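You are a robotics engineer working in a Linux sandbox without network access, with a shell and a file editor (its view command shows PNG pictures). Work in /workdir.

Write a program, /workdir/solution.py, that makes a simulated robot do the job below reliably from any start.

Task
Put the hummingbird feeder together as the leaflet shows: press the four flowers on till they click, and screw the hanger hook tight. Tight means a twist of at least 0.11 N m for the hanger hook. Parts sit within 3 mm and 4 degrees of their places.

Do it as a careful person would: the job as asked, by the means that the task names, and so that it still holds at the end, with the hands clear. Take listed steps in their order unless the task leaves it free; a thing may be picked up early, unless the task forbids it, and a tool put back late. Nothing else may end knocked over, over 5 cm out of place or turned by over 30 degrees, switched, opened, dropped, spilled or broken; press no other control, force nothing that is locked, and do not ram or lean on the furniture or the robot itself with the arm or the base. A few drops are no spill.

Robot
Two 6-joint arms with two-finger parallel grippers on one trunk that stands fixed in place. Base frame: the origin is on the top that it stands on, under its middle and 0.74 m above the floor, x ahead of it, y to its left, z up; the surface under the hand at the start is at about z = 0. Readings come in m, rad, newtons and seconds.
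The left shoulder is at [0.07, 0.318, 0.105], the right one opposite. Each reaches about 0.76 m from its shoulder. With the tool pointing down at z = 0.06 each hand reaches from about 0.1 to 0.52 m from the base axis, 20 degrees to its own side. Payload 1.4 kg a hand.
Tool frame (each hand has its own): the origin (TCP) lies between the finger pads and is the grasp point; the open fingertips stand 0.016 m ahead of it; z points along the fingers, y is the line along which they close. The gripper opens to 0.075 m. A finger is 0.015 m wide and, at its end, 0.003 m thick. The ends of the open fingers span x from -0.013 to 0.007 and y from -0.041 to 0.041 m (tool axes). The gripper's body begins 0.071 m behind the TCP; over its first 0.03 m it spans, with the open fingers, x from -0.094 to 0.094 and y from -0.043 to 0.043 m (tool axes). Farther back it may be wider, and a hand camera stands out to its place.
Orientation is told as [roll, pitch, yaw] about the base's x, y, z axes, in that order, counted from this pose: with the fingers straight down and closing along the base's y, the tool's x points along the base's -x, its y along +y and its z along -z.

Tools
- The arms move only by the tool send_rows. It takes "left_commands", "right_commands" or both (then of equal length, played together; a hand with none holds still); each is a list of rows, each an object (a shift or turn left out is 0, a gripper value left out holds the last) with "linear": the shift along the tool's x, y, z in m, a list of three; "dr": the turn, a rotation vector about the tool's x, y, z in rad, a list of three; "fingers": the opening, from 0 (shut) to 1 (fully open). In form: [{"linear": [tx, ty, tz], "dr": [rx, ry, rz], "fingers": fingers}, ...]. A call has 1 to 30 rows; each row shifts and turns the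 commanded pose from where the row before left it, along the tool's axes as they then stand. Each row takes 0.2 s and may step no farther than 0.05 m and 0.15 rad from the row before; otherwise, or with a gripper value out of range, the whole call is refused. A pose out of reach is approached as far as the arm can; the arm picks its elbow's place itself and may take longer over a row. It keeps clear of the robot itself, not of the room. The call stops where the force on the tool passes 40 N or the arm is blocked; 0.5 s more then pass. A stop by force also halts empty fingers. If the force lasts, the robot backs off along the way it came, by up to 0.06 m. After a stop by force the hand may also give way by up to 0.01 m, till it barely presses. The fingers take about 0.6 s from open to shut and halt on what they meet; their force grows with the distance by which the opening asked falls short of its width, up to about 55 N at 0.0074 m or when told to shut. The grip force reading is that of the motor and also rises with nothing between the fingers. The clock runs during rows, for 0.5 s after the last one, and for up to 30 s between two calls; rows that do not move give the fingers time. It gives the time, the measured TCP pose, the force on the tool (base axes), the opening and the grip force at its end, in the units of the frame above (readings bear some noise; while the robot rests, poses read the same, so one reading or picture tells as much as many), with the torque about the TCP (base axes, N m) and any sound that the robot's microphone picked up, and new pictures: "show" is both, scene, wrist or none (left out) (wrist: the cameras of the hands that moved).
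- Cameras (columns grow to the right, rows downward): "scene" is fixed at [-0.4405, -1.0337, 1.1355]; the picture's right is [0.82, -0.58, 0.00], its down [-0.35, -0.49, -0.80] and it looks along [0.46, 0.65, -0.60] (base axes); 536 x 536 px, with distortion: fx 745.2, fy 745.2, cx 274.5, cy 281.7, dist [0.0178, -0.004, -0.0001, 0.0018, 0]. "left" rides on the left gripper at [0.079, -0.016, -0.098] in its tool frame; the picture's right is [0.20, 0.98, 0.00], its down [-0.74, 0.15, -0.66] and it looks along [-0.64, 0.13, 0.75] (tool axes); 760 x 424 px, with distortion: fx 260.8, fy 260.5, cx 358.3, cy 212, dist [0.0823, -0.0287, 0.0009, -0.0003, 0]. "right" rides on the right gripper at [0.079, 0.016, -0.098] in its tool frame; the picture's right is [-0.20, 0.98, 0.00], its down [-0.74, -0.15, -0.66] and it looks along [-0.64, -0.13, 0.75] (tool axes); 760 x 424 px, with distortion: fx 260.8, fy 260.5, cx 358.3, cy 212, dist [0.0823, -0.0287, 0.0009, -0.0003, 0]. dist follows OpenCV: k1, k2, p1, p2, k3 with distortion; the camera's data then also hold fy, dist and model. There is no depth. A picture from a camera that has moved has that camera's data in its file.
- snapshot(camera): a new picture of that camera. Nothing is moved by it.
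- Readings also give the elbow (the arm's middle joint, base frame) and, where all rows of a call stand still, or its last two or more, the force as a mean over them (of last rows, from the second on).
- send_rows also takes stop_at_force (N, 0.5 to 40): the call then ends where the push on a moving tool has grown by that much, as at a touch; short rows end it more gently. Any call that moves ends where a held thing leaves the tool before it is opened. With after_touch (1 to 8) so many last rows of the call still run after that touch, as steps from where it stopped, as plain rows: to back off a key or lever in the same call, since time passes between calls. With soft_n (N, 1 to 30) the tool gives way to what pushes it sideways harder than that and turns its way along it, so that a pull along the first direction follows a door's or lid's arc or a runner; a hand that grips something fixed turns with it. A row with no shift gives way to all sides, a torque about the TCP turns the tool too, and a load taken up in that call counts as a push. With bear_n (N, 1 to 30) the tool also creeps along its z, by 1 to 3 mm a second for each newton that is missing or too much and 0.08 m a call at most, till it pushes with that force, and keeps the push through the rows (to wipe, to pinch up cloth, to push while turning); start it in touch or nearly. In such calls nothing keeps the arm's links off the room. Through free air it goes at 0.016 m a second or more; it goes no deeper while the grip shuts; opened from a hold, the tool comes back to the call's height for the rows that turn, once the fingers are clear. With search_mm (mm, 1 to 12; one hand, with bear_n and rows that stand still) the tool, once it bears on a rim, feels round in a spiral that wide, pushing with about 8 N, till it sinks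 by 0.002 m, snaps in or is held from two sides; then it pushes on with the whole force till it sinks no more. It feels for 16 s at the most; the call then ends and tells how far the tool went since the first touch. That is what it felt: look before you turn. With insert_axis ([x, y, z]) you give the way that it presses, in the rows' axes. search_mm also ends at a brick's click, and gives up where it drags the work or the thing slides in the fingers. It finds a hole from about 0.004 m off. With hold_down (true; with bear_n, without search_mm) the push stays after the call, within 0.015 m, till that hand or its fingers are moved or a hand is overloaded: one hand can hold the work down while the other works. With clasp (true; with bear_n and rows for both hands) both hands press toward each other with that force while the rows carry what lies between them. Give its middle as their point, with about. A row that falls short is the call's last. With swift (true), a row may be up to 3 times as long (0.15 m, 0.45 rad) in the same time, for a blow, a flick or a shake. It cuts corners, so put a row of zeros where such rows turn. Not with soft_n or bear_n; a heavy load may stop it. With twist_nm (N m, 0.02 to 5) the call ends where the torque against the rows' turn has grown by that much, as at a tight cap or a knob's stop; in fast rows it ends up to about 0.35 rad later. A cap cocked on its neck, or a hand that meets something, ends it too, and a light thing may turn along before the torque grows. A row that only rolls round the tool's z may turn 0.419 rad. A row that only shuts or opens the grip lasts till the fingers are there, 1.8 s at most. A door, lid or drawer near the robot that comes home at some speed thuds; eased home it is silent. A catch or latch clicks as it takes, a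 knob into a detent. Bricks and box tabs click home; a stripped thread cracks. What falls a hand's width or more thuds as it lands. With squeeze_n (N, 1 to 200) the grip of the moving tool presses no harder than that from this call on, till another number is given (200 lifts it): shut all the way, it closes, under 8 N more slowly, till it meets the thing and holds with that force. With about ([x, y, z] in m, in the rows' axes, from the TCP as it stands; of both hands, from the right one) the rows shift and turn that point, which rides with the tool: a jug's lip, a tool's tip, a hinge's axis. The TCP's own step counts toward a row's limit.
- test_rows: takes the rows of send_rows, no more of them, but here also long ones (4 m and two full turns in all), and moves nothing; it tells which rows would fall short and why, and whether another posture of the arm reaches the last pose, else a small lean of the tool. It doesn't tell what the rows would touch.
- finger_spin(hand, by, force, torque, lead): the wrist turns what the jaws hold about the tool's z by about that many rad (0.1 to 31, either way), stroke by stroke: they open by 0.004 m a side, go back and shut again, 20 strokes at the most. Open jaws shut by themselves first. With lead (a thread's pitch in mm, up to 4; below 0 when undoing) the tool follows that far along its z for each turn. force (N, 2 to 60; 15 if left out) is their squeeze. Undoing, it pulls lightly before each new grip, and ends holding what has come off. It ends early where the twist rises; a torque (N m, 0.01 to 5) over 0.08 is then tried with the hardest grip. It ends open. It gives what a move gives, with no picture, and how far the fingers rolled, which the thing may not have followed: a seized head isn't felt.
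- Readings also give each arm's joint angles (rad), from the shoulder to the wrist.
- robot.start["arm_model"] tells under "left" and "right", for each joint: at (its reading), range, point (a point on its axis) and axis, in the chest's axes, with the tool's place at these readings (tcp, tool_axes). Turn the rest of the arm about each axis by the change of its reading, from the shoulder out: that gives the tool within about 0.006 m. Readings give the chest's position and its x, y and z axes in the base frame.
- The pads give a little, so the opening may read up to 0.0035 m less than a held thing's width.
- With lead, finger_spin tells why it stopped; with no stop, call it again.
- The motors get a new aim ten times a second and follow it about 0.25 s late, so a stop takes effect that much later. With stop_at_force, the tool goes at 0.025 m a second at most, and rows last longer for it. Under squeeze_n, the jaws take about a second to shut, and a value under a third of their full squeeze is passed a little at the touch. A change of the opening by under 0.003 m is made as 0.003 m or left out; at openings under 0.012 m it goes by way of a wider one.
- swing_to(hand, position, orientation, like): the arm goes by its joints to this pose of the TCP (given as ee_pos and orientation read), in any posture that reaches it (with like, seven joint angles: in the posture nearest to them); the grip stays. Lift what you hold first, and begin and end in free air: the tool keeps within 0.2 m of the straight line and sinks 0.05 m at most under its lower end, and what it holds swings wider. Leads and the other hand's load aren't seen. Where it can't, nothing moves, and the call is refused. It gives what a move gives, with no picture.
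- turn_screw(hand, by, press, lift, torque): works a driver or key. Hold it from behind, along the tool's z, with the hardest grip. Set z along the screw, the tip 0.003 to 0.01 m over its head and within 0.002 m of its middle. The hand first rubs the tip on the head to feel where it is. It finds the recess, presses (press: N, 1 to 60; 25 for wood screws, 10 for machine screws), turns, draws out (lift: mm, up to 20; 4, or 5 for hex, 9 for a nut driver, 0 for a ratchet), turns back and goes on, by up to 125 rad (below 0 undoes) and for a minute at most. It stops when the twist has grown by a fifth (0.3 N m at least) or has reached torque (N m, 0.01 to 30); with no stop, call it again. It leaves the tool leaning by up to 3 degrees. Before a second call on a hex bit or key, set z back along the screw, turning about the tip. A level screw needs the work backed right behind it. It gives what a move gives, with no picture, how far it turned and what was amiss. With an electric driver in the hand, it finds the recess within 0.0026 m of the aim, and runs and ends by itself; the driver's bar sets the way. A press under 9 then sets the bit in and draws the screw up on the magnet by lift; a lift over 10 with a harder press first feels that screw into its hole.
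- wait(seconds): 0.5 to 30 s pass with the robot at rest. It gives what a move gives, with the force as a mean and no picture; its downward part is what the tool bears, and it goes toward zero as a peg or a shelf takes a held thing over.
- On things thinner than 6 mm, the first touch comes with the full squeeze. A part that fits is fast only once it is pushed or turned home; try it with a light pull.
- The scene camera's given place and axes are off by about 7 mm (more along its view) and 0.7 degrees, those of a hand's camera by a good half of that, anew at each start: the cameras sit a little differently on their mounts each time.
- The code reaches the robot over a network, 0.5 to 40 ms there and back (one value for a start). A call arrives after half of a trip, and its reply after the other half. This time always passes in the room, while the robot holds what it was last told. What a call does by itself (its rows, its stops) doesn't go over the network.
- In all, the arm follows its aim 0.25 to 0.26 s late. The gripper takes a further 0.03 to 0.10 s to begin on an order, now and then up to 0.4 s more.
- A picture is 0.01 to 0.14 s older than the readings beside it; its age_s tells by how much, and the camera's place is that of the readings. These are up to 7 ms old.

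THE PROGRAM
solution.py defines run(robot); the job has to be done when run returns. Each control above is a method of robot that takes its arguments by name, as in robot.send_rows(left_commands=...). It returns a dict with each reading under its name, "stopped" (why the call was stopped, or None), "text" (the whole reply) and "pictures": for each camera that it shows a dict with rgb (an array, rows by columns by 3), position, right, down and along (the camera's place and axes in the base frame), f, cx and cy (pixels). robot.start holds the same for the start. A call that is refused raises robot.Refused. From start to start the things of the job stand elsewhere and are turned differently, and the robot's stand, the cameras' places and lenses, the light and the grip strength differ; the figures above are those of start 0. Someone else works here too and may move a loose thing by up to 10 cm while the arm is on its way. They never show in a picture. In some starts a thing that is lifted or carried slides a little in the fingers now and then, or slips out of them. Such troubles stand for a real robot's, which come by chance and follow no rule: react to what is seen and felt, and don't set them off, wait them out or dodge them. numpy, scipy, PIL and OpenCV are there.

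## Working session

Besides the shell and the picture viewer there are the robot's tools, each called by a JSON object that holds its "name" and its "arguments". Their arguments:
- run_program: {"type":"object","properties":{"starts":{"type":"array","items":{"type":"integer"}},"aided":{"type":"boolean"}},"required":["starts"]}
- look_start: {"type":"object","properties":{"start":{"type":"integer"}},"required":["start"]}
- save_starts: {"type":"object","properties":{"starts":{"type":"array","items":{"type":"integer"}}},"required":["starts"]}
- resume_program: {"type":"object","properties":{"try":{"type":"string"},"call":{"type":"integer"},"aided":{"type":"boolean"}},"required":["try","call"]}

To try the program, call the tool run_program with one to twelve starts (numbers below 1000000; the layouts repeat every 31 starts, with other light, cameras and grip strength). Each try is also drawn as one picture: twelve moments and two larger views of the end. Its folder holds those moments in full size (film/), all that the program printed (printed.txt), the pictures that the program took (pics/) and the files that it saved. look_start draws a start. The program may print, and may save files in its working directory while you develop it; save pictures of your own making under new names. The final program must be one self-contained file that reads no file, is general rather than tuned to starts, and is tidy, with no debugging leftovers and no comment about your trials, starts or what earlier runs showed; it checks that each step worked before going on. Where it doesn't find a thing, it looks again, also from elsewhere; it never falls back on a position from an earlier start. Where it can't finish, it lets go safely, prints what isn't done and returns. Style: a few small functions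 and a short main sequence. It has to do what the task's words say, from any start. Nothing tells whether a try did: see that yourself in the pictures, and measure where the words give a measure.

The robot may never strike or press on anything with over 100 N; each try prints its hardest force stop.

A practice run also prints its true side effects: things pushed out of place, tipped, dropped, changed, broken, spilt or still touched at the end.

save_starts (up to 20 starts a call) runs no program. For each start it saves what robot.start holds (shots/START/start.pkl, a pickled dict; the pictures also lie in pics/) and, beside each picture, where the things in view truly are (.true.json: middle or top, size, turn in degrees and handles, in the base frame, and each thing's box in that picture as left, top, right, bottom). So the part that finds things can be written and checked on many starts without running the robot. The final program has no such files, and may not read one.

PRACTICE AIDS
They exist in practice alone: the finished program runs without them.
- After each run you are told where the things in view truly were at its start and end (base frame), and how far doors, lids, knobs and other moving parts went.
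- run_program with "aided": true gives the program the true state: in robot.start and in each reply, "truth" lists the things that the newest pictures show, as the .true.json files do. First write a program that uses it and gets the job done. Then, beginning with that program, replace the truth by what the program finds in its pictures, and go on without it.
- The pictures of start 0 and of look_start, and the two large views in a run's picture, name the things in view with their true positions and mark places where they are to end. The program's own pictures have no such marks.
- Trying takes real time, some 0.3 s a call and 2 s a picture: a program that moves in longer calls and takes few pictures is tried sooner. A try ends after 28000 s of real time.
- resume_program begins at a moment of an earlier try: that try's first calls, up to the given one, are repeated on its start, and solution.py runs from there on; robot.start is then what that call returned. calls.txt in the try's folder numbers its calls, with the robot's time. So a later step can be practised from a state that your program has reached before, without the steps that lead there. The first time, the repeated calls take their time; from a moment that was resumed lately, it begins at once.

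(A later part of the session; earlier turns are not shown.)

```bash
cd /workdir && cat src/b_shape.py src/c_view.py
```

```text
# ---------------------------------------------------------------- shapes (given in mm, as convex pieces)

def lathe(*profile, at=(0, 0), corners=32):
    turns = np.arange(corners) * 2 * np.pi / corners
    return np.concatenate([np.c_[at[0] + r * np.cos(turns), at[1] + r * np.sin(turns), np.full(corners, z)]
                           for r, z in profile]) / 1000


def band(inner, outer, low, high):
    cuts = lathe((inner, low), (outer, low), (inner, high), (outer, high), corners=64).reshape(4, -1, 3)
    return [np.r_[cuts[:, k - 1], cuts[:, k]] for k in range(64)]


def box(xs, ys, zs):
    return np.array([[x, y, z] for x in xs for y in ys for z in zs]) / 1000


def around(piece, count):
    return [piece @ rot(2 * np.pi * k / count * UP).T for k in range(count)]


def wire(radius, path):
    ball = lathe((.7 * radius, -.7 * radius), (radius, 0), (.7 * radius, .7 * radius), corners=8)
    return [np.r_[ball + a, ball + b] for a, b in zip(path, path[1:])]


def lifted(pieces, height):
    return [piece + height * UP for piece in pieces]


def jaws(opening):
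    """Both fingers, from cuts along the tool's z: front edge, outer face, back edge, inner face."""
    cuts = [np.array([[front, 0, z], [front, outer, z], [back, inner, z]]) / 1000 + [0, opening / 2, 0]
            for z, front, outer, back, inner in FINGER]
    return [np.r_[a, b] * [1, side, 1] for a, b in zip(cuts, cuts[1:]) for side in (1, -1)]


@lru_cache
def hand(opening, side):
    """Points all over the left (1) or right (-1) hand: fingers, palm, camera and wrist."""
    blocks = [box(np.linspace(-100, 7, 6), np.linspace(-75, 75, 7), (-67, -95)),
              box((50, 80, 105), side * np.array([-40, -16, 10]), (-85, -115)),
              box((-85, -44, 0), (-40, 0, 40), (-130, -180))]
    return np.concatenate(jaws(opening) + blocks)


@dataclass
class Grip:
    tips: float         # the height of the fingertips
    width: float
    gape: float         # the gap of the open fingers
    toll: float = 0


@dataclass(eq=False)
class Shape:
    name: str
    layers: list            # (colour or None, pieces); each layer hides those after it
    holes: list = ()        # rims of dark holes
    turns: tuple = (0,)     # turns about its axis, in degrees, from which a fit is started
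    radius: float = 0
    vague: float = .003     # the share by which its size may seem to differ
    least: int = 25         # the fewest points of its outline that tell it from other things
    sign: tuple = ()        # to search by: colour, its contrast, inner and outer radius, heights
    grip: Grip = None
    seat: tuple = ()        # its height on the feeder, and the height at which it may first touch

    @property
    def pieces(self):
        return [piece for _, pieces in self.layers for piece in pieces]


FINGER = [(16, 6.4, 2.5, -5.4, .1), (12, 6.3, 3.5, -9, 0), (2, 6.3, 5.2, -18.1, .15), (-11, 6.5, 7.4, -29.8, .9),
          (-25, 6.6, 13, -42.5, 1.7), (-40, 6.6, 19.3, -56.1, 2.7), (-71, 6.6, 32, -84, 4.6)]
PALM = box((7, -90), (-80, 80), (-45, -90))
LEDGE, RIM, BRIM, FLAT, HUB, PEG, TIP, CROWN = .018, .04, .0353, .0109, .0285, .0182, .096, .117
BANDS = band(93, 98, 0, 10.5) + band(68.2, 72, 0, 10.3)
LID = [lathe((72, 0), (72, 8.7), (69.5, 10.9), corners=64), lathe((16, 10), (16, 27.5), (15, 28.5))]
LID += around(lathe((5, 10), (5, 18.2), at=(47.6, 0), corners=12), 4)
PORTS = around(lathe((1.75, 18.2), at=(47.6, 0), corners=12), 4)
ROD = [lathe((4.7, 2.3), (4.7, 88.7)), lathe((2.8, 85), (2.8, 95), (2, 96))]
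CUP = [lathe((23, 0), (24.6, 1.8), (25.7, 21.4), (24.8, 22.4)), lathe((9.5, 20), (9.5, 25.5))]
NUT = [lathe((7.8, 0), (7.8, 15)), lathe((8, 11.5), (12.4, 13), (12.4, 26), (2, 30.5))]
LOOP = [(.0133 * np.cos(a), 0, .1018 + .0133 * np.sin(a)) for a in np.linspace(-.8, 3.73, 10)]

DISH = Shape('nectar dish', [('yellow', ROD),
                             ('pale', [lathe((62, 0), (67, 15), corners=64),
                                       lathe((72.5, 14.4), (72.5, 18), corners=64),
                                       lathe((67.3, 18), (67.3, 40), corners=64)])],
             radius=.0725, sign=('yellow', .2, 0, .005, (.02, .045, .07)), grip=Grip(.065, .0095, .04))
RING = Shape('perch ring', [('red', BANDS + around(box((70, 94), (-3, 3), (2.4, 8.3)), 8))], turns=range(0, 45, 9),
             radius=.098, sign=('red', .33, .068, .098, (.006,)), grip=Grip(.002, .0045, .021), seat=(LEDGE, RIM))
COVER = Shape('feeder cover', [('red', LID)], [lathe((5.7, 28.5), corners=12)] + PORTS, turns=range(0, 90, 10),
              radius=.072, sign=('red', .33, 0, .072, (.008,)), grip=Grip(.0135, .0325, .052), seat=(BRIM, TIP))
FLOWER = Shape('feeder flower', [('yellow', [lathe((8.85, 0), (8.85, 12))]
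                                  + around(lathe((6.55, 14.8), (6.55, 15.8), at=(9.4, 0)), 5))],
               [lathe((1.7, 11.5), corners=12)], turns=range(0, 72, 18),
               radius=.015, vague=.008, sign=('yellow', .33, 0, .015, (.012,)), grip=Grip(.004, .028, .05),
               seat=(BRIM + FLAT, BRIM + PEG))
MOAT = Shape('ant moat', [('green', CUP)], [lathe((5.7, 25.5), corners=12)],
             radius=.0255, vague=.015, sign=('green', .33, 0, .026, (.013,)), grip=Grip(.007, .05, .075),
             seat=(BRIM + HUB, TIP))
HOOK = Shape('hanger hook', [('yellow', NUT + wire(1.75, [(0, 0, .025), (0, 0, .0845)] + LOOP))],
             turns=range(0, 360, 30), radius=.016, least=90, sign=('yellow', .2, 0, .013, (.014,)),
             grip=Grip(.003, .003, .024), seat=(TIP - .002, TIP))
STANDING = replace(HOOK, sign=('yellow', .2, 0, .012, (.012, .024)), grip=Grip(.079, .003, .045))


def ports(fitted):
    """The rims of the cover's ports that have no flower yet; fitted holds each part's shape and pose on the dish."""
    rims = [apply(seat, port) for shape, seat in fitted if shape is COVER for port in PORTS]
    flowers = [seat[:2, 3] for shape, seat in fitted if shape is FLOWER]
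    return [rim for rim in rims if all(norm(rim[0, :2] - at) > .02 for at in flowers)]


def assembly(fitted):
    """The feeder's shape with these parts on the dish."""
    def placed(kind):
        return [apply(seat, piece) for shape, seat in fitted if shape is kind for piece in shape.pieces]

    covered = bool(placed(COVER))
    floor = max([0] + [piece[:, 2].max() for piece in placed(COVER) + placed(MOAT)])
    rod = [np.maximum(piece, (-1, -1, floor)) for piece in ROD if piece[:, 2].max() > floor]
    layers = [(None, placed(STANDING)[2:]), ('yellow', placed(STANDING)[:2] or rod), ('green', placed(MOAT)),
              ('yellow', placed(FLOWER)), ('red', placed(COVER) + lifted(BANDS, LEDGE) if covered else placed(RING))]
    return Shape('feeder', [layer for layer in layers if layer[1]], ports(fitted), sorted(range(-40, 50, 10), key=abs),
                 radius=RING.radius, sign=('red', .3, 0 if covered else .068, .098, (.028,)), grip=DISH.grip)


# ---------------------------------------------------------------- pictures

SWELL = .5      # pixels by which blur may move an outline


@dataclass
class Fit:
    frame: np.ndarray           # the pose in the camera's frame
    share: float                # how much of the outline lies on edges
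    information: np.ndarray     # what the picture alone tells of the pose
    pull: np.ndarray            # how hard it pulls the pose away from the guess


def sample(image, pixels):
    """Values at pixel places given as rows x columns x 2; NaN outside the picture."""
    return cv2.remap(image, pixels.astype(np.float32), None, cv2.INTER_LINEAR,
                     borderMode=cv2.BORDER_CONSTANT, borderValue=(np.nan,) * 4)


def grown(mask, pixels):
    return cv2.dilate(mask, np.ones((2 * pixels + 1,) * 2, np.uint8))


class Picture:
    """A hand camera's picture, to which shapes can be fitted."""

    def __init__(self, data):
        self.data, self.lens = data, data['dist']
        self.focus, self.centre = np.array([data['f'], data['fy']]), np.array([data['cx'], data['cy']])

    @property
    @lru_cache(2)
    def maps(self):
        """The smoothed picture, and how much each pixel has of each part's colour."""
        rgb = cv2.GaussianBlur(self.data['rgb'].astype(np.float32), (0, 0), .7)
        log = np.log(cv2.GaussianBlur(rgb, (0, 0), .7) + 12)
        red, blue = log[..., 0] - log[..., 1], log[..., 2] - log[..., 1]
        return dict(rgb=rgb, red=np.minimum(red + .8 * blue, .45), green=np.minimum(-2 * red, .2),
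                    yellow=np.minimum(-blue, .8), pale=np.minimum(2 * (blue - red), 0), dark=-log[..., 0])

    def project(self, points):
        """Pixels of points given in the camera's frame."""
        flat = points[..., :2] / np.maximum(points[..., 2:], 1e-3)
        x, y = flat[..., 0], flat[..., 1]
        r2 = np.minimum(x * x + y * y, 3)
        k1, k2, p1, p2 = self.lens[:4]
        skew = np.stack([2 * p1 * x * y + p2 * (r2 + 2 * x * x), p1 * (r2 + 2 * y * y) + 2 * p2 * x * y], -1)
        return (flat * (1 + k1 * r2 + k2 * r2 * r2)[..., None] + skew) * self.focus + self.centre

    def paint(self, pieces, frame):
        """The mask of convex pieces that stand at a pose in the camera's frame, and their edges."""
        mask, edges, first = np.zeros(self.data['rgb'].shape[:2], np.uint8), [np.zeros((0, 2), int)], 0
        points = apply(frame, np.concatenate(pieces))
        pixels = self.project(points).astype(np.float32)
        for piece in pieces:
            ahead = first + np.flatnonzero(points[first:first + len(piece), 2] > .01)
            first += len(piece)
            if len(ahead) > 2:
                hull = ahead[cv2.convexHull(pixels[ahead], returnPoints=False)[:, 0]]
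                cv2.fillConvexPoly(mask, np.round(pixels[hull] * 16).astype(np.int32), 1, 8, 4)
                edges.append(np.array([hull, hull[np.arange(1 - len(hull), 1)]]).T)
        return mask.astype(np.float32), np.concatenate(edges), pixels

    def outline(self, pieces, frame, hidden):
        """Points along the visible outline of the pieces, their pixels and outward normals, and the mask."""
        mask, edges, pixels = self.paint(pieces, frame)
        along = pixels[edges[:, 1]] - pixels[edges[:, 0]]
        length = np.clip(norm(along, axis=1), 1e-6, 500).astype(float)
        ends = np.r_[0, np.cumsum(length)]
        at = np.arange(1, ends[-1] - .1, 2 + ends[-1] / 5000)
        k = np.searchsorted(ends, at) - 1
        share = ((at - ends[k]) / length[k])[:, None]
        corners = np.concatenate(pieces)
        points = corners[edges[k, 0]] * (1 - share) + corners[edges[k, 1]] * share
        pixels, normals = self.project(apply(frame, points)), along[k, ::-1] * [1, -1] / length[k, None]
        if not len(k):
            return points, pixels, normals, mask
        outside = sample(mask + hidden, pixels[:, None] + np.array([[1.7], [3]]) * normals[:, None])
        seen = (outside < .5).all(1) & (sample(hidden, pixels[:, None])[:, 0] < .5)
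        self.dev = edges[k][seen], share[seen]  # DEV
        return points[seen], pixels[seen], normals[seen], mask

    def edges(self, colour, pixels, normals, reach):
        """How far along each normal the colour ends; NaN where it does not end within reach."""
        steps = np.arange(-reach - 1.5, reach + 1.6, .5)
        lines = pixels[:, None] + steps[:, None] * normals[:, None]
        beside = normals[:, None, ::-1] * [1, -1]
        level = sum(sample(self.maps[colour], lines + side * beside) for side in (-1, 0, 1)) / 3
        fall = np.maximum(np.nan_to_num(level[:, :-4] - level[:, 4:]), 0)
        found = fall.max(1) > .06
        fall = np.sqrt(fall) * np.exp(-(steps[2:-2] / max(reach, 4)) ** 2 / 3)
        if reach <= 2:
            rgb = np.nan_to_num(sum(sample(self.maps['rgb'], lines + side * beside) for side in (-1, 0, 1)))
            level = (rgb * (rgb[:, :1] - rgb[:, -1:])).sum(2)
            fall = fall * (level[:, :-4] - level[:, 4:])
        k = fall[:, 1:-1].argmax(1) + 1
        before, peak, after = (fall[np.arange(len(k)), k + i] for i in (-1, 0, 1))
        fine = np.clip((before - after) / np.minimum(before - 2 * peak + after, -1e-9), -2, 2) / 4
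        return np.where(found, steps[2:-2][k] + fine, np.nan)

    def spot(self, rim, reach):
        """The shift in pixels that brings a hole's rim onto a dark spot; NaN if there is none."""
        steps = np.linspace(-reach, reach, 21)
        shifts = np.stack(np.meshgrid(steps, steps), -1).reshape(-1, 1, 2)
        spokes = rim - rim.mean(0)
        margin = spokes * (.2 + 1 / norm(spokes, axis=1, keepdims=True))
        inner, outer = (sample(self.maps['dark'], rim + shifts + side * margin) for side in (-1, 1))
        score = np.nan_to_num((inner - outer).mean(1) + (inner.min(1) - outer.max(1)))
        return shifts[score.argmax(), 0] if score.max() > .15 else np.full(2, np.nan)

    def match(self, shape, frame, hidden, reach):
        """How far the picture's features lie from a shape's, and how a step of its pose moves them.

        The slope's last two columns are for blur, which swells the outline, and for an error in size.
        """
        rows = [np.zeros((0, 9))]
        for hole in shape.holes:
            rim = self.project(apply(frame, hole))
            if (sample(hidden, rim[None]) < .5).all() and np.ptp(rim, axis=0).max() > 3:
                middle = [hole.mean(0)] * 2
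                found = np.c_[middle, np.eye(2), self.spot(rim, reach), self.project(apply(frame, middle)), [0, 0]]
                rows.append(np.tile(found, (8, 1)))
        for colour, pieces in shape.layers:
            points, pixels, normals, mask = self.outline(pieces, frame, hidden)
            hidden = hidden + grown(mask, 2)
            if colour and len(points):
                off = self.edges(colour, pixels, normals, reach)
                rows.append(np.c_[points, normals, off, pixels, np.ones(len(off))])
        rows = np.concatenate(rows)
        self.dev_rows = rows  # DEV
        arms = rows[:, :3] @ frame[:3, :3].T
        nudged = self.project((arms + frame[:3, 3])[:, None] + 1e-5 * np.eye(3))
        slope = ((nudged - rows[:, None, 6:8]) * rows[:, None, 3:5]).sum(2) / 1e-5
        return rows[:, 5], np.c_[slope, np.cross(arms, slope), rows[:, 8], (arms * slope).sum(1)]

    def fit(self, shape, guess, doubt, hidden, reaches, start=None):
        """Fit a shape's pose in the camera's frame; doubt is the covariance of the guess."""
        frame = guess if start is None else start
        prior = block_diag(inv(doubt), SWELL ** -2, shape.vague ** -2)
        for reach in reaches:
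            off, slope = self.match(shape, frame, hidden, reach)
            total, found = len(off), np.isfinite(off)
            if found.sum() < 12:
                return Fit(guess, 0, np.zeros((6, 6)), np.zeros(6))
            off, slope, step, drift = off[found], slope[found], np.zeros(8), np.r_[gap(guess, frame), 0, 0]
            for scale in reach * np.array([1, .6, .4, .3, .25, .25]):
                weight = 1 / (1 + ((off - slope @ step) / scale) ** 2) / (scale ** 2 * (2 + total / 40))
                told = slope.T @ (weight[:, None] * slope)
                step = np.linalg.solve(told + prior, slope.T @ (weight * off) - prior @ drift)
            frame = moved(frame, step[:6])
        self.dev_swell = step[6]  # DEV
        share = (np.abs(off - slope @ step) < 1).sum() / max(total, shape.least)
        told = told[:6, :6] - told[:6, 6:] @ inv((told + prior)[6:, 6:]) @ told[6:, :6]
        return Fit(frame, share, told, inv(doubt) @ gap(guess, frame))
```

```bash
cd /workdir && cat src/e_scene.py src/h_screw.py
```

```text
# ---------------------------------------------------------------- finding things

CELL = .004
GRID = np.stack(np.meshgrid(np.arange(-.2, .9, CELL), np.arange(-.9, .9, CELL), [0], indexing='ij'), -1)[:, :, 0]


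def spread(frame, shifts, turns):
    """The covariance of a pose that may be shifted along and turned about a frame's axes."""
    axes = np.kron(np.eye(2), frame[:3, :3])
    return axes @ np.diag(np.r_[shifts, turns] ** 2) @ axes.T


def on_table(shape, shift, height):
    """The covariance of the pose of a part that lies on the table."""
    if shape is HOOK:
        return spread(np.eye(4), (shift, shift, height + .003), [.1] * 3)
    return spread(np.eye(4), (shift, shift, height), [3 * height] * 3)


def on_grid(plan, points):
    return sample(plan, (points - GRID[0, 0])[..., 1::-1] / CELL)


def distance(mask):
    """How far each cell of a mask lies from the nearest cell outside it."""
    return CELL * cv2.distanceTransform(np.uint8(mask), cv2.DIST_L2, 5)


def annulus_mean(plan, inner, outer):
    """Each cell's mean over a ring round it; NaN where less than half of that ring is seen."""
    steps = np.arange(-int(outer / CELL), int(outer / CELL) + 1) * CELL
    radius = np.hypot(steps, steps[:, None])
    kernel = np.float32((radius >= inner) & (radius <= outer))
    total, seen = (cv2.filter2D(np.float32(x), -1, kernel / kernel.sum(), borderType=cv2.BORDER_CONSTANT)
                   for x in (np.nan_to_num(plan), np.isfinite(plan)))
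    return total / np.where(seen > .55, seen, np.nan)


def lying(plan, nut):
    """The hook's pose, from the place of its nut and the way in which the plan shows a thin line."""
    def ridge(angle):
        line = nut[:3, 3] + np.arange(.016, .064, CELL)[:, None] * heading(angle)
        middle, left, right = on_grid(plan, line + np.array([0, -.008, .008])[:, None, None] * heading(angle + rad(90)))
        return np.clip(np.nan_to_num(middle - np.maximum(left, right)), -.1, .1).mean()

    angle = max(rad(np.arange(0, 360, 3)), key=ridge)
    axes = np.c_[heading(angle + rad(90)), UP, heading(angle)]
    return pose(nut[:3, 3] + .013 * UP - .016 * heading(angle), axes) if ridge(angle) > .02 else None


class Sighting:
    """A shape's pose as one picture showed it; it moves along as the arm's errors are learnt."""

    def __init__(self, view, shape, fit, quality):
        self.arm, self.joints, self.lead, self.shape = view.arm, view.joints, view.lead, shape
        self.frame, self.share, self.quality, self.range = fit.frame, fit.share, quality, norm(fit.frame[:3, 3])
        axes, doubt = np.kron(np.eye(2), view.eye[:3, :3]), inv(fit.information + 30 * np.eye(6))
        self.doubt, self.rest = axes @ doubt @ axes.T, axes @ doubt @ fit.pull

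    def pose(self, change=0):
        return self.arm.model(self.joints, self.lead, change)[0] @ self.arm.mount @ self.frame

    @cached_property
    def slope(self):
        now = self.pose()
        return np.transpose([gap(now, self.pose(change)) for change in 1e-4 * np.eye(len(ERRORS))]) / 1e-4


class View(Picture):
    """A picture together with the posture of the arm that took it."""

    def __init__(self, arm, data=None):
        super().__init__(data or arm.picture())
        self.arm, self.opening, self.hidden = arm, arm.opening, arm.screen()
        self.joints, self.lead = arm.joints, arm.aim - arm.joints

    @property
    def eye(self):
        return self.arm.model(self.joints, self.lead)[0] @ self.arm.mount

    def without(self, part):
        """This view with a part hidden."""
        view = copy(self)
        view.hidden = self.hidden + self.paint(part.shape.pieces, inv(self.eye) @ part.pose)[0]
        return view

    def plan(self, image, height):
        """An image as seen from above on a level plane; NaN where it is hidden or seen too flatly."""
        eye, pixels = self.eye, np.full(GRID.shape[:2] + (2,), -9.)
        near = norm(GRID[..., :2] - eye[:2, 3], axis=2) < 2.2 * (eye[2, 3] - height)
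        points = apply(inv(eye), GRID[near] + height * UP)
        pixels[near] = np.where(points[:, 2:] > .02, self.project(points), -9)
        return sample(np.where(self.hidden, np.nan, image), pixels)

    def search(self, shape, height=.003):
        """Sightings of all that looks like this shape lying on the table."""
        colour, contrast, inner, outer, levels = shape.sign
        image = np.maximum(self.maps[colour], np.percentile(self.maps[colour][self.hidden == 0], 20))
        plans = [self.plan(image, level) for level in levels]
        score = np.nan_to_num(np.min([annulus_mean(plan, inner, outer)
                                      - annulus_mean(plan, outer + .006, 1.2 * outer + .015) for plan in plans], 0))
        peaks = (score > .25 * contrast) & (score == grown(score, int(max(outer, .015) / CELL)))
        guesses = [pose(GRID[x, y]) for x, y in np.argwhere(peaks)[np.argsort(-score[peaks])[:12]]]
        if shape is HOOK:
            guesses = [lying(plans[0], guess) for guess in guesses]
        return [self.locate(shape, guess, on_table(shape, .012, height)) for guess in guesses if guess is not None]

    def locate(self, shape, guess, doubt, turns=None):
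        """The best fit of a shape near a pose; doubt is that pose's covariance, its own turn aside."""
        eye = self.eye
        frame, axes = inv(eye) @ guess, np.kron(np.eye(2), eye[:3, :3])
        reach = np.clip(1.3 * self.focus[0] * doubt.diagonal()[:3].max() ** .5 / norm(frame[:3, 3]), 5, 30)
        doubt = axes.T @ doubt @ axes + spread(frame, (0, 0, 0), (0, 0, .3))
        fit = self.fit(shape, frame, doubt, self.hidden, np.geomspace(reach, 4, int(reach / 5) + 2))
        if fit.share > .25:
            spins = [spun(rad(angle)) for angle in turns or shape.turns]
            fits = [self.fit(shape, frame @ spin, doubt, self.hidden, (5, 3), fit.frame @ spin) for spin in spins]
            best = np.argmax([fit.share + .015 * (fit is fits[0]) for fit in fits])
            fit = self.fit(shape, frame @ spins[best], doubt, self.hidden, (3, 2, 2), fits[best].frame)
        return Sighting(self, shape, fit, fit.share * np.clip(self.contrast(shape, fit.frame), 0, 1))

    def contrast(self, shape, frame):
        """How far a shape's colour stands out from what is round it; 1 is as far as it should."""
        (colour, usual), hidden, mask = shape.sign[:2], self.hidden, 0
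        for name, pieces in shape.layers:
            hidden, mask = hidden + mask, self.paint(pieces, frame)[0]
            if name == colour:
                break
        inside, outside = (self.maps[colour][part > hidden] for part in (mask, grown(mask, 6) - grown(mask, 2)))
        return (np.percentile(inside, 35) - np.median(outside)) / usual if min(len(inside), len(outside)) > 15 else 0


def find_mount(views):
    """Where the camera sits on the hand, from the open fingers in the mean of some pictures."""
    picture = Picture({**views[0].data, 'rgb': np.mean([view.data['rgb'] for view in views], 0)})
    frame, lever = inv(MOUNTS[views[0].arm.hand]), np.eye(6)
    lever[:3, 3:] = np.cross(np.eye(3), frame[:3, 3]).T
    doubt = lever @ spread(np.eye(4), (.003, .003, .006), [.005] * 3) @ lever.T
    fingers = Shape('fingers', [('dark', jaws(views[0].opening))])
    fits = [picture.fit(fingers, frame, doubt, picture.paint([PALM], frame)[0],
                        (16, 12, 8, 5, 3, 2, 2), raised(frame, depth)) for depth in (-.007, 0, .007)]
    return inv(max(fits, key=lambda fit: fit.share).frame)


def calibrate(arms, tracks):
    """Fit the arms' errors so that the sightings in each track agree and stand level on the table."""
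    count = len(ERRORS)
    prior = np.r_[np.tile(ERRORS, len(arms)), np.ones(2 * len(tracks))] ** -2
    for _ in range(2):
        misses, slopes = [], []
        for k, track in enumerate(tracks):
            poses = [sighting.pose() for sighting in track]
            middle = np.mean(poses, 0)[:3, 3] * [1, 1, 0]
            for sighting, found in zip(track, poses):
                slope, first = np.zeros((5, len(prior))), count * arms.index(sighting.arm)
                slope[:, first:first + count] = sighting.slope[:5]
                slope[[0, 1], count * len(arms) + 2 * k + np.arange(2)] = -1
                noise = np.diag(np.repeat([.0003 + .003 * sighting.range, .004], [3, 2]) ** 2)
                white = inv(np.linalg.cholesky(sighting.doubt[:5, :5] + noise))
                miss = np.r_[found[:3, 3] - middle, np.cross(UP, found[:3, 2])[:2]]
                misses.append(white @ (miss + sighting.rest[:5]))
                slopes.append(white @ slope)
        if not misses:
            return
        misses, slopes = np.array(misses), np.array(slopes)
        drift, weight = np.r_[np.ravel([arm.errors for arm in arms]), np.zeros(2 * len(tracks))], np.ones(len(misses))
        for scale in (30, 15, 8, 5, 3, 3, 3, 3):
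            weighted = (slopes * weight[:, None, None]).reshape(-1, len(prior)).T
            step = -np.linalg.solve(weighted @ slopes.reshape(-1, len(prior)) + np.diag(prior),
                                    weighted @ misses.ravel() + prior * drift)
            weight = 1 / (1 + ((misses + slopes @ step) ** 2).sum(1) / scale ** 2)
        for arm, change in zip(arms, step[:count * len(arms)].reshape(-1, count)):
            arm.errors = arm.errors + change


def rank(sightings):
    """The sightings that are good enough, the best first."""
    return sorted((seen for seen in sightings if seen.quality > .45), key=lambda seen: -seen.quality / (seen.range + 1))


def group(sightings, within):
    """Sightings gathered by place, the best supported group first."""
    groups = []
    for sighting in rank(sightings):
        place = sighting.pose()[:2, 3]
        near = [track for middle, track in groups if norm(middle - place) < within]
        if near:
            near[0].append(sighting)
        else:
            groups.append((place, [sighting]))
    return sorted((track for _, track in groups), key=support, reverse=True)


def support(track):
    return sum(sighting.quality ** 4 for sighting in track)


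def find_clutter(views, taken):
    """Likely heights of all that is not plain table top; taken marks where the parts lie."""
    rough = []
    for view in views:
        red, green, blue = np.log(np.moveaxis(view.maps['rgb'], -1, 0) + 8)
        plans = [view.plan(image, 0) for image in (green, 3 * (red - green), 3 * (blue - green))]
        rough.append(norm([plan - annulus_mean(plan, 0, .016) for plan in plans], axis=0))
    rough = np.ma.median(np.ma.masked_invalid(rough), 0).filled(.3)
    rough = cv2.GaussianBlur(np.minimum(rough, .3), (0, 0), 1)
    taken = distance(~taken) < .022
    plain = taken | (rough < np.median(rough[~taken & (distance(~taken) < .03)]) + .05)
    labels = cv2.connectedComponents(np.uint8(distance(plain) > .02))[1]
    free = plain & (distance(~np.isin(labels, labels[taken & (labels > 0)])) < .03)
    _, labels, sizes, _ = cv2.connectedComponentsWithStats(np.uint8(distance(~free) > .012))
    large = np.float32((labels > 0) & (sizes[labels, cv2.CC_STAT_AREA] * CELL ** 2 > .01) & (GRID[..., 0] > .2))
    behind = np.nanmax([on_grid(large, share * GRID) for share in np.arange(.6, 1, .01)], 0) > .5
    free &= taken | ~behind
    return np.minimum(.02 * ~free + 2 * distance(~free), .28).astype(np.float32)


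# ---------------------------------------------------------------- screwing the hook tight

PITCH, RUN = .001, 7        # the thread's pitch, and the half turns for which it runs free
TIGHT = .23                 # N m beyond the wrist's friction; twice what is asked


def roll(arm, posture):
    """Roll the hand with the hook's loop between its fingers; the loop may knock about in them."""
    for _ in range(5):
        try:
            return arm.follow([posture], rest=2)
        except Slip:
            pass


def tighten(arm, force, friction):
    """Hold the feeder down by the hook's top and roll on in small steps; tells whether the hook is tight."""
    lower(arm, raised(arm.tool, -.006), .008, .004)
    aim = arm.strain(arm.joints, force, ROLL)
    arm.send(np.linspace(arm.aim, np.r_[aim[:5], arm.aim[5]], 4)[1:])
    for angle in np.arange(-arm.side * arm.joints[5], SWEEP + SLACK + .1, .09):
        try:
            arm.send([np.r_[aim[:5], -arm.side * angle]], rest=2)
        except Slip:
            print('   slip')  # DEV
            continue
        tell(arm, 'roll %.2f twist %.2f' % (angle, arm.twist()), arm.tool)  # DEV
        if arm.twist() > friction + TIGHT:
            return True
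    return False


def screw(bench):
    """Turn the hook by its loop, half a turn at a time, till it is tight."""
    def crown(stroke):
        return apply(feeder.pose, (HOOK.seat[0] + CROWN + .006 - PITCH * min(stroke, RUN + 1) / 2) * UP)

    def beside(height):
        return pinch(crown(0), bearing(crown(0) - arm.base), rad(30), crown(0)[2] + height)

    feeder, arm, frictions = bench.feeder, min(bench.arms, key=bench.awkward), []
    bench.make_way(arm)
    view = look(bench, arm, feeder, beside(.005))
    seen = view.locate(STANDING, feeder.pose @ bench.fitted[-1][1], spread(np.eye(4), [.002] * 3, [.01] * 3))
    keep(view, 'loop')  # DEV
    print('   loop', round(seen.quality, 2), np.degrees(bearing(seen.pose()[:, 0])).round())  # DEV
    arm.move(beside(.005))
    arm.move(beside(-.04))
    arm.follow(astride(arm, crown(0), [0]), .5)
    start = wrap(bearing(arm.tool[:, 0]) - bearing(seen.pose()[:, 0]), np.pi)
    for stroke in range(RUN + 8):
        first, last = astride(arm, crown(stroke), [start, SWEEP + SLACK])
        arm.follow([first])
        arm.grip(.013)
        arm.grip(.002)
        tell(arm, 'stroke %d' % stroke, arm.model(first)[0])  # DEV
        if stroke <= RUN:
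            roll(arm, last)
            frictions.append(arm.twist())
            tell(arm, 'rolled %.2f' % arm.twist(), arm.model(last)[0])  # DEV
        else:
            bench.tight = tighten(arm, min(2 * stroke + 2, 26), np.median(frictions))
            roll(arm, astride(arm, crown(stroke), [-arm.side * arm.joints[5] - .12])[0])
        arm.grip(.075)
        if bench.tight:
            break
        bench.spot(feeder, View(arm))
        save(arm.robot, 's%d' % stroke, bench)  # DEV
        start = -SWEEP
    arm.follow(astride(arm, crown(0), [0]))
    arm.follow([arm.reach(beside(-.04))], .5)
    arm.move(beside(.02))
    if not bench.tight:
        raise Trouble('the hook does not get tight')


# ---------------------------------------------------------------- the job

ATTEMPTS = 4        # at any one stage of the job


def withdraw(bench):
    """Put back what a hand still holds, and draw the arms back."""
    for arm in bench.arms:
        arm.barred = []
        if arm.load and arm.holds():
            set_down(bench, arm, arm.source)
        arm.load = None
        if abs(arm.joints - REST).max() > .2:
            arm.grip(.075)
            bench.travel(arm, REST)


def assemble(bench):
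    """Look over the table, and do what is still to be done."""
    bench.survey()
    save(bench.robot, 'p%d' % len(bench.fitted), bench, report=True)  # DEV
    for shape in KIT[len(bench.fitted):]:
        make_room(bench)
        fit_on(bench, shape)
        save(bench.robot, 'p%d' % len(bench.fitted), bench)  # DEV
    screw(bench)


def attempt(step, bench):
    """Take a step; tells whether it worked."""
    try:
        step(bench)
    except Exception as trouble:
        isinstance(trouble, (Trouble, bench.robot.Refused)) or __import__('traceback').print_exc(file=__import__('sys').stdout)  # DEV
        print(f'Trouble: {trouble}.')
        save(bench.robot, 'trouble', bench)  # DEV
        return False
    return True


def run(robot):
    bench, stages = Bench(robot), []
    while stages.count(len(bench.fitted)) < ATTEMPTS:
        attempt(assemble, bench)
        any(attempt(withdraw, bench) for _ in range(3))
        if bench.tight:
            return print('The feeder is put together.')
        stages.append(len(bench.fitted))
    undone = [f'fitting the {shape.name}' for shape in KIT[len(bench.fitted):]] + ['screwing the hook tight']
    print('Not done:', ', '.join(undone))
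```

```bash
cd /workdir && cat src/d_arm.py; cat dev/spd.py dev/spe.py dev/tr.sh dev/rp.py
```

```text
# ---------------------------------------------------------------- the arms

JOINTS = [0, 1, 3, 4, 5, 6]                                     # the third listed joint is fixed
PLAY = np.array([[-.006, 0, -.023, -.024, -.019, -.015],        # how far friction holds a joint back, each way
                 [.006, 0, .016, .021, .019, .015]])
LOADED = np.outer([-.085, .07], [0, 1, 0, 0, 0, 0])             # and how much more for each metre of lever
STIFFNESS = np.array([80, 80, 80, 10, 10, 10])                  # N m for each rad
BACKLASH = np.array([.004, .0013, .001, .0022, .0022, .003])    # between a motor and its link
SAG = np.array([0, .035, .02, .035, .025, 0])                   # rad for each metre of lever
ERRORS = np.repeat([.035, .002, .006, .0015, .004], [6, 3, 3, 3, 3])   # spread: joints, base, flange
MOUNTS = dict(left=pose((.0787, -.0162, -.0974), rot((-.5995, -.488, 1.3035))),
              right=pose((.0787, .0162, -.0974), rot((-.5149, -.6325, 1.6897))))
REST = np.array([-.3, -.6, 1.7, 1.35, 1.57, 0])
MAST = [((0, 0, 0), (0, 0, .025), .065), ((.05, 0, 0), (-.18, 0, .6), .03)]     # ends, and radius with a margin
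FOOT = [((0, -.072, .033), (0, .072, .033), .058), ((0, 0, .03), (.006, 0, .12), .059)]     # of each arm


class Trouble(Exception):
    """A step did not work out as it should have."""


class Stop(Trouble):
    """An arm was stopped on its way."""


class Slip(Trouble):
    """What was between the fingers has left them."""


class Arm:
    """One arm, steered by its joint angles, with a model of how its tool differs from the readings."""

    def __init__(self, robot, hand, pair):
        self.robot, self.hand, self.side, self.pair = robot, hand, 1 if hand == 'left' else -1, pair
        model, chest = robot.start['arm_model'][hand], np.array(robot.start['chest position'])
        self.zero, self.limits, axes, points = (
            np.array(model[key])[JOINTS] for key in ('at', 'range', 'axis', 'point'))
        self.axes, self.points = axes / norm(axes, axis=1, keepdims=True), points + chest
        self.twists = np.zeros((6, 4, 4))
        self.twists[:, :3, :3] = np.cross(np.eye(3), self.axes[:, None])
        self.twists[:, :3, 3] = np.cross(self.points, self.axes)
        self.end = pose(model['tcp'] + chest, rot(rotvec(np.transpose(model['tool_axes']))))
        self.base = self.points[0] * [1, 1, 0]
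        self.errors, self.bias, self.mount, self.aim = np.zeros(len(ERRORS)), 0 * PLAY, MOUNTS[hand], None
        self.load, self.held = None, None       # the part in the fingers, and its pose in the tool's frame
        self.hold, self.source = None, None     # the grip on that part, and the tool's pose where it was taken
        self.clicks, self.barred = 0, []        # the clicks heard, and the postures to keep away from
        self.camera = Picture(robot.start['pictures'][hand])
        self.read(robot.start)

    def links(self, joints):
        """The tool's pose as the motors tell it, and each joint's axis and place; for one posture or many."""
        angles = (joints - self.zero)[..., None, None]
        frames = np.eye(4) + np.sin(angles) * self.twists + (1 - np.cos(angles)) * (self.twists @ self.twists)
        for k in range(1, 6):
            frames[..., k, :, :] = frames[..., k - 1, :, :] @ frames[..., k, :, :]
        axes, points = ((frames[..., :3, :3] @ x[..., None])[..., 0] for x in (self.axes, self.points))
        return frames[..., 5, :, :] @ self.end, axes, points + frames[..., :3, 3]

    def chain(self, joints):
        """The tool's pose as the motors tell it, and its Jacobian."""
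        tool, axes, points = self.links(joints)
        return tool, np.concatenate([np.cross(axes, tool[..., None, :3, 3] - points), axes], -1).swapaxes(-1, -2)

    def wrist(self, joints):
        """Points all over the wrist and the forearm's end, at each of some postures."""
        points = self.links(joints)[2]
        points[:, 2] += .7 * (points[:, 3] - points[:, 2])
        return (points[:, 2:, None] + lathe((0, -42), (30, -30), (42, 0), corners=6)).reshape(len(joints), -1, 3)

    def cramp(self, joints, points):
        """By how much points of the tool come too near the robot itself, at each of some postures."""
        tools, _, places = self.links(joints)
        bars = [(base + a, base + b, radius) for base in (self.base, self.base * [1, -1, 1]) for a, b, radius in FOOT]
        points, bars = apply(tools, points), [*bars, *MAST, (places[:, 1:2], places[:, 2:3], .054)]
        return np.max([np.maximum(radius - from_bar(points, a, b).min(1), 0) for a, b, radius in bars], 0)

    def model(self, joints, lead=0, change=0):
        """The tool's true pose, with the aim ahead of the joints by lead, and its Jacobian."""
        slope, errors = self.chain(joints)[1], self.errors + change
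        bent = joints + errors[:6] - SAG * slope[..., 2, :] - BACKLASH * np.clip(lead / .008, -1, 1)
        return moved(np.eye(4), errors[6:12]) @ self.chain(bent)[0] @ moved(np.eye(4), errors[12:]), slope

    @staticmethod
    def invert(forward, goal, joints, count=6):
        """The joint angles for a pose, or for its place alone by the first three; NaN if there are none."""
        for _ in range(20):
            frame, slope = forward(joints)
            turn = np.cross(frame[..., :3, :3], goal[..., :3, :3], axis=-2).sum(-1) / 2
            miss = np.concatenate([goal[..., :3, 3] - frame[..., :3, 3], turn], -1)[..., :count, None]
            if abs(miss).max() < 2e-5:
                break
            slope = slope[..., :count, :] * (np.arange(6) < count)
            across = slope.swapaxes(-1, -2)
            step = np.linalg.solve(across @ slope + 1e-6 * np.eye(6), across @ miss)[..., 0]
            joints = joints + step / np.maximum(1, 2 * abs(step).max(-1, keepdims=True))
        error = abs(frame - goal)[..., 0 if count == 6 else 3:].max((-1, -2))
        return np.where(error[..., None] < 1e-3, joints, np.nan)

    def reach(self, goals):
        """The joint angles that bring the tool to these poses; NaN where it is out of reach."""
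        way = goals[..., :3, 3] - self.base
        guess = np.zeros(way.shape[:-1] + (6,)) + [0, .4, 1.4, 1.2, np.pi / 2, 0]
        guess[..., 0] = -self.side * np.arctan2(way[..., 1], way[..., 0])
        joints = self.invert(self.model, goals, guess)
        free = self.margin(joints) > .04
        for posture in self.barred:
            free &= ~(norm(joints - posture, axis=-1) < .3)
        return np.where(free[..., None], joints, np.nan)

    def bulk(self, opening=.075):
        """Points all over the hand and its load, in the tool's frame."""
        return np.concatenate([hand(opening, self.side), *self.cargo()])

    def play(self, joints):
        return PLAY + self.bias + LOADED * max(abs(self.chain(joints)[1][2, 1]), .15)

    def margin(self, joints):
        return (np.ptp(self.limits, axis=1) / 2 - abs(joints - self.limits.mean(1))).min(-1)

    @property
    def tool(self):
        return self.model(self.joints, self.aim - self.joints)[0]

    def read(self, reply):
        self.reply, self.opening = reply, reply[self.hand + '_grip_width']
        self.clicks += 'snap' in reply.get('text', '')
        axes = Rotation.from_euler('xyz', reply[self.hand + '_orientation']).as_matrix() @ DOWN
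        joints = np.array(reply[self.hand + '_joint angles'])[JOINTS]
        finer = self.invert(self.chain, pose(reply[self.hand + '_ee_pos'], axes), joints)
        self.joints = finer if abs(finer - joints).max() < .02 else joints
        if self.aim is None:
            self.aim = self.joints

    def relax(self):
        """Put the aim where the joints are, so that it is known again."""
        self.aim = self.joints
        with suppress(self.robot.Refused):
            self.read(self.robot.swing_to(hand=self.hand, position=self.reply[self.hand + '_ee_pos'],
                                          orientation=self.reply[self.hand + '_orientation']))

    def rows(self, postures):
        frames = self.chain(np.array(postures))[0]
        steps = [gap(np.eye(4), inv(a) @ b) for a, b in zip(frames, frames[1:])]
        return [dict(linear=step[:3].tolist(), dr=step[3:].tolist()) for step in steps]

    def test(self, path):
        return self.robot.test_rows(**{self.hand + '_commands': self.rows([self.aim, *path])})['text']

    def allows(self, joints):
        """Whether the arm can take a posture without meeting the robot; if not, it is barred from plans."""
        free = '7 (row' not in self.test(np.linspace(self.aim, joints, 8)[1:])
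        if not free:
            self.barred.append(joints)
            print('   barred', joints.round(2))  # DEV
        return free

    def call(self, rows):
        for first in range(0, len(rows), 30):
            self.read(self.robot.send_rows(**{self.hand + '_commands': rows[first:first + 30]}))
            if self.reply['stopped'] or 'out of reach' in self.reply['text']:
                reason = self.reply['stopped'] or 'out of reach'
                print([line for line in self.reply['text'].split('\n') if 'out of' in line])  # DEV
                if 'would meet' in self.reply['text']:
                    self.barred.append(self.aim)
                for arm in self.pair:
                    arm.relax()
                raise (Slip if 'left the tool' in reason else Stop)(f'the {self.hand} arm was stopped: {reason}')

    def send(self, aims, opening=None, rest=1):
        """Lead the joints through these aims."""
        rows = []
        for aim in np.clip(aims, self.limits[:, 0] + .002, self.limits[:, 1] - .002):
            for count in range(2, 200):
                steps = self.rows(np.linspace(self.aim, aim, count))
                if all(norm(step['linear']) < .049 and norm(step['dr']) < .149 for step in steps):
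                    break
            rows, self.aim = rows + steps, aim
        if opening is not None:
            rows[0]['fingers'] = min(1., opening / .075)
        self.call(rows + [{}] * rest)

    def follow(self, path, pace=1., **options):
        """Ease the joints along a path, with the aim so far ahead as friction holds them back."""
        path = np.array([self.joints, *path])
        if np.isnan(path).any():
            raise Trouble(f'the {self.hand} arm cannot reach that far')
        steps = np.diff(path, axis=0)
        motion = (self.chain(path[1:])[1] @ steps[..., None])[..., 0]
        effort = np.max([norm(motion[:, :3], axis=1) / .04, norm(motion[:, 3:], axis=1) / .13,
                         abs(steps).max(1) / .13], 0)
        marks = np.r_[0, np.cumsum(effort + 1e-6)]
        shares = (1 - np.cos(np.linspace(0, np.pi, int(1.5 * marks[-1] / pace) + 3))) / 2
        path = np.transpose([np.interp(shares * marks[-1], marks, angles) for angles in path.T])
        lead, aims = self.aim - self.joints, []
        for last, joints in zip(path, path[1:]):
            lead = np.clip(lead + 12 * (joints - last), *self.play(joints))
            aims.append(joints + lead)
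        self.send(aims, **options)
        sliding = (lead == self.play(joints)) & ((self.joints - path[0]) * [[-1], [1]] > .005)
        self.bias = np.clip(self.bias + .4 * sliding * np.clip(joints - self.joints, -.01, .01), -.015, .015)

    def line(self, goal):
        """The joints' path for a straight way of the tool to a pose; it leans where the wrist is at its end."""
        def forward(joints):
            return self.model(joints, lead)

        start, path, lead = self.tool, [self.joints], self.aim - self.joints
        way = gap(start, goal)
        count = int(max(norm(way[:3]) / .02, norm(way[3:]) / .1)) + 1
        for share in np.arange(1, count + 1) / count:
            frame = moved(start, share * way)
            joints = self.invert(forward, frame, path[-1])
            if self.margin(joints) < .02:
                joints = self.invert(forward, frame, np.clip(joints, *(self.limits + [.02, -.02]).T), 3)
            path.append(joints)
            if np.isnan(joints).any():
                break
            lead = np.clip(lead + 12 * (joints - path[-2]), *self.play(joints))
        return path[1:]

    def move(self, goal, pace=.6, **options):
        """Take the tool straight to a pose; a stop just short of it will do."""
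        try:
            self.follow(self.line(goal), pace, **options)
        except Stop:
            if apart(self.tool, goal) > .012:
                raise

    def route(self, joints, height, near, dodges):
        """A path to a posture that keeps the tool this high, and this near the arm's base if it is long.

        At either end the tool may dodge the robot, by a step toward the middle of the arm's range.
        """
        def climb(posture, dodge):
            way = self.model(posture)[0][:3, 3] - self.base
            radius, angle, top = np.hypot(*way[:2]), bearing(way), max(way[2], height)
            wider = radius + np.clip(.24 - radius, 0, dodge)
            front = angle - np.clip(angle, -dodge / radius, dodge / radius)
            return [np.r_[radius, angle, way[2], posture],
                    np.r_[wider, front, way[2] + dodge / 4, posture],
                    np.r_[wider - .3 * (top - way[2]) * (radius > .4), front, top, posture],
                    np.r_[min(max(wider, .2), near), front, top, posture]]

        corners = climb(self.joints, dodges[0]) + climb(joints, dodges[1])[::-1]
        if abs(corners[0][1] - corners[-1][1]) < .45 and near > .3:
            del corners[3:5]
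        stops = np.concatenate([np.linspace(a, b, 9)[1:] for a, b in zip(corners, corners[1:])])
        goals = np.array([pose(self.base + r * heading(angle) + z * UP) for r, angle, z in stops[:, :3]])
        path = stops[:, 3:]
        for _ in range(4):
            wrist = np.clip(stops[:, 4:7].sum(1) - path[:, 1:3].sum(1), -1.45, 1.45)
            path = self.invert(self.model, goals, np.c_[path[:, :3], wrist, path[:, 4:]], 3)
        return np.array([*path[self.margin(path) > .02], joints])

    def travel(self, joints, height, **options):
        """Go to a posture by the first route that keeps the hand and its load clear of the robot."""
        points = self.bulk()
        paths = [self.route(joints, height + more, near, dodges)
                 for *dodges, more, near in product((0, .08), (0, .08), (0, .08), (.34, .22, .15))]
        paths.sort(key=lambda path: round(1000 * (self.cramp(path, points) ** 2).sum(), 2))
        path = next((path for path in paths if 'would meet' not in self.test(path[1::2])), paths[0])
        if path is not paths[0] or self.cramp(path, points).max() > .002: print('   route', [p is path for p in paths].index(True), self.cramp(path, points).max().round(3))  # DEV
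        self.follow(path, **options)

    def strain(self, joints, force, point=(0, 0, 0)):
        """The aim with which a point of the tool presses straight down by this force at a posture."""
        tool, slope = self.chain(joints)
        bend = -force * (slope[2] + np.cross(slope[3:].T, tool[:3, :3] @ point)[:, 2]) / STIFFNESS
        return joints + bend + .7 * np.clip(bend, *self.play(joints))

    def grip(self, opening):
        with suppress(Stop):
            self.call([dict(fingers=min(1., opening / .075))])

    def holds(self):
        return abs(self.opening - self.hold.width) < min(.005, .7 * self.hold.width)

    def cargo(self):
        """The pieces of the load, in the tool's frame."""
        return [apply(self.held, piece) for piece in self.load.shape.pieces] if self.load else []

    def screen(self, pieces=()):
        """The mask of what the hand and these pieces in it hide from its camera."""
        return grown(self.camera.paint([*jaws(self.opening), PALM, *pieces], inv(self.mount))[0], 3)

    def twist(self):
        """The torque of the wrist's motor, clockwise as seen from above."""
        wrench = np.r_[self.reply[self.hand + '_contact_force'], self.reply[self.hand + '_moment']]
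        return self.side * wrench @ self.chain(self.joints)[1][:, 5]

    def picture(self):
        """A picture from the hand's camera, taken once the arm stands still."""
        for _ in range(4):
            before = self.joints
            self.read(self.robot.wait(seconds=.5))
            if abs(self.joints - before).max() < .0015:
                break
        return self.robot.snapshot(camera=self.hand)['pictures'][self.hand]


"""python dev/spd.py RUN: replays, and pickles the state at each spot into /tmp/spd"""
import sys,os,io,contextlib,pickle;sys.path.insert(0,'/workdir/dev');import rec
os.makedirs('/tmp/spd',exist_ok=True);d='/tmp/rp/%d'%os.getpid();os.makedirs(d,exist_ok=True)
run=os.path.abspath(sys.argv[1]);os.chdir(d);rec.SRC=open(run+'/core.txt').read();G={};exec(open(run+'/solution.py').read(),G);C=sys.modules['core'];old=C.Bench.spot;C.keep=lambda *a:0;C.save=lambda *a,**k:0;out=[]
import numpy as np
def nm(s): return ([n for n in rec.SHAPES if getattr(C,n) is s]+[None])[0]
def spot(self,part,view,shift=.012):
    r=dict(n=rec.CUR.n,file=view.data['file'],shape=nm(part.shape),fitted=[(nm(s),a) for s,a in self.fitted],eye=view.eye,prior=part.pose,hidden=np.packbits(view.hidden>0),shift=shift,load=view.arm.load and nm(view.arm.load.shape),truth=rec.truth_of(rec.CUR,part.shape.name if part.shape.name!='feeder' else 'nectar dish',part.pose[:3,3]),feeder=part is self.feeder)
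    r['found']=old(self,part,view,shift);r['after']=part.pose;r['eye2']=view.eye;out.append(r)
    if len(self.fitted)>int(sys.argv[2]): raise KeyboardInterrupt
    return r['found']
C.Bench.spot=spot
with contextlib.redirect_stdout(io.StringIO()): G['run'](rec.Replay(run))
pickle.dump(out,open('/tmp/spd/'+os.path.basename(run)+'.pkl','wb'));print(run,len(out))
"""evaluates dish spots"""
import sys,glob,pickle,os,time;sys.path.insert(0,'/workdir/dev');import rec
C=rec.build();from core import *
class A:
    def __init__(s,eye): s.eye=eye;s.mount=np.eye(4)
    def model(s,*a): return s.eye,None
def view(r):
    v=View.__new__(View);Picture.__init__(v,rec.load_pic(r['file']));v.arm=A(r['eye']);v.joints=np.zeros(6);v.lead=0
    v.hidden=np.unpackbits(r['hidden'])[:424*760].reshape(424,760).astype(np.float32);return v
def items(pat='*'):
    for f in sorted(glob.glob(f'/tmp/spd/{pat}.pkl')):
        for r in pickle.load(open(f,'rb')):
            r['run']=os.path.basename(f)[:-4];yield r
if __name__=='__main__':
  for r in items():
    if r['shape']!='DISH' or (r['run'].endswith('95') and r['n']>200): continue
    v=view(r);g=grounded(DISH,r['prior']);o=[]
    for sh in (r['shift'],.004,.002):
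        s=v.locate(DISH,g,on_table(DISH,sh,.004),(0,));o.append(s)
    S=[v.locate(DISH,pose((x,y,0))@g,on_table(DISH,.004,.004),(0,)) for x in(-.008,0,.008) for y in (-.008,0,.008)]
    b=max(S,key=lambda s:s.share)
    print(r['run'],r['n'],r['load'],r['shift'],r['found'],' | '.join('%.2f %s'%(s.share,(1000*(s.pose()-b.pose())[:3,3]).round().astype(int)) for s in o),'|| best %.2f'%b.share,(1000*(b.pose()-g)[:3,3]).round().astype(int))
#!/bin/bash
# tr.sh RUN [N lines before] [which trouble]
awk -v n=${2:-14} -v k=${3:-1} '{a[NR]=$0} /^Trouble:/{c++; if(c==k){for(i=NR-n;i<=NR;i++) print substr(a[i],1,190); exit}}' /workdir/runs/$1/log.txt | sed -E 's/ +/ /g; s/ dish \[[^]]*\]//'
"""replay from the first checkpoint: python dev/rp.py RUN -> /tmp/ins/RUN.pkl (all inspections)"""
import sys,os,io,contextlib,pickle;sys.path.insert(0,'/workdir/dev');import rec
def start(run):
    d='/tmp/rp/%d'%os.getpid();os.makedirs(d,exist_ok=True);os.chdir(d);rec.SRC=open(run+'/core.txt').read();C=rec.build();C.keep=lambda *a:0;C.save=lambda *a,**k:0
    r=rec.Replay(run);R=rec.Rec(r);B,=rec.restore(R,run+'/ck_p0.pkl');r.k=R.n;del r.pics[:sum(l[0]=='snapshot' for l in r.log[:R.n])]
    R.truth=[l[2]['truth'] for l in r.log[:R.n] if 'truth' in l[2]][-1];R.t=0
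    return C,B
def go(C,B):
    with contextlib.redirect_stdout(io.StringIO()):
        try:
            for shape in C.KIT[len(B.fitted):]: C.make_room(B);C.fit_on(B,shape)
        except Exception as e: return repr(e)[:60]
if __name__=='__main__':
    run=os.path.abspath(sys.argv[1]);C,B=start(run);old=C.inspect;out=[]
    def inspect(arm,view):
        r=dict(n=rec.CUR.n,file=view.data['file'],shape=([n for n in rec.SHAPES if getattr(C,n) is arm.load.shape]+[None])[0],tool=arm.tool,eye=view.eye,held=arm.held,mount=arm.mount,hidden=C.np.packbits(view.hidden>0),source=arm.source,hand=arm.hand,truth=rec.truth_of(rec.CUR,arm.load.shape.name,(arm.tool@arm.held)[:3,3]))
        r['share']=old(arm,view);r['after']=arm.held;out.append(r);return r['share']
    C.inspect=inspect;e=go(C,B)
    pickle.dump(out,open('/tmp/ins/'+os.path.basename(run)+'.pkl','wb'));print(os.path.basename(run),len(out),e)
```

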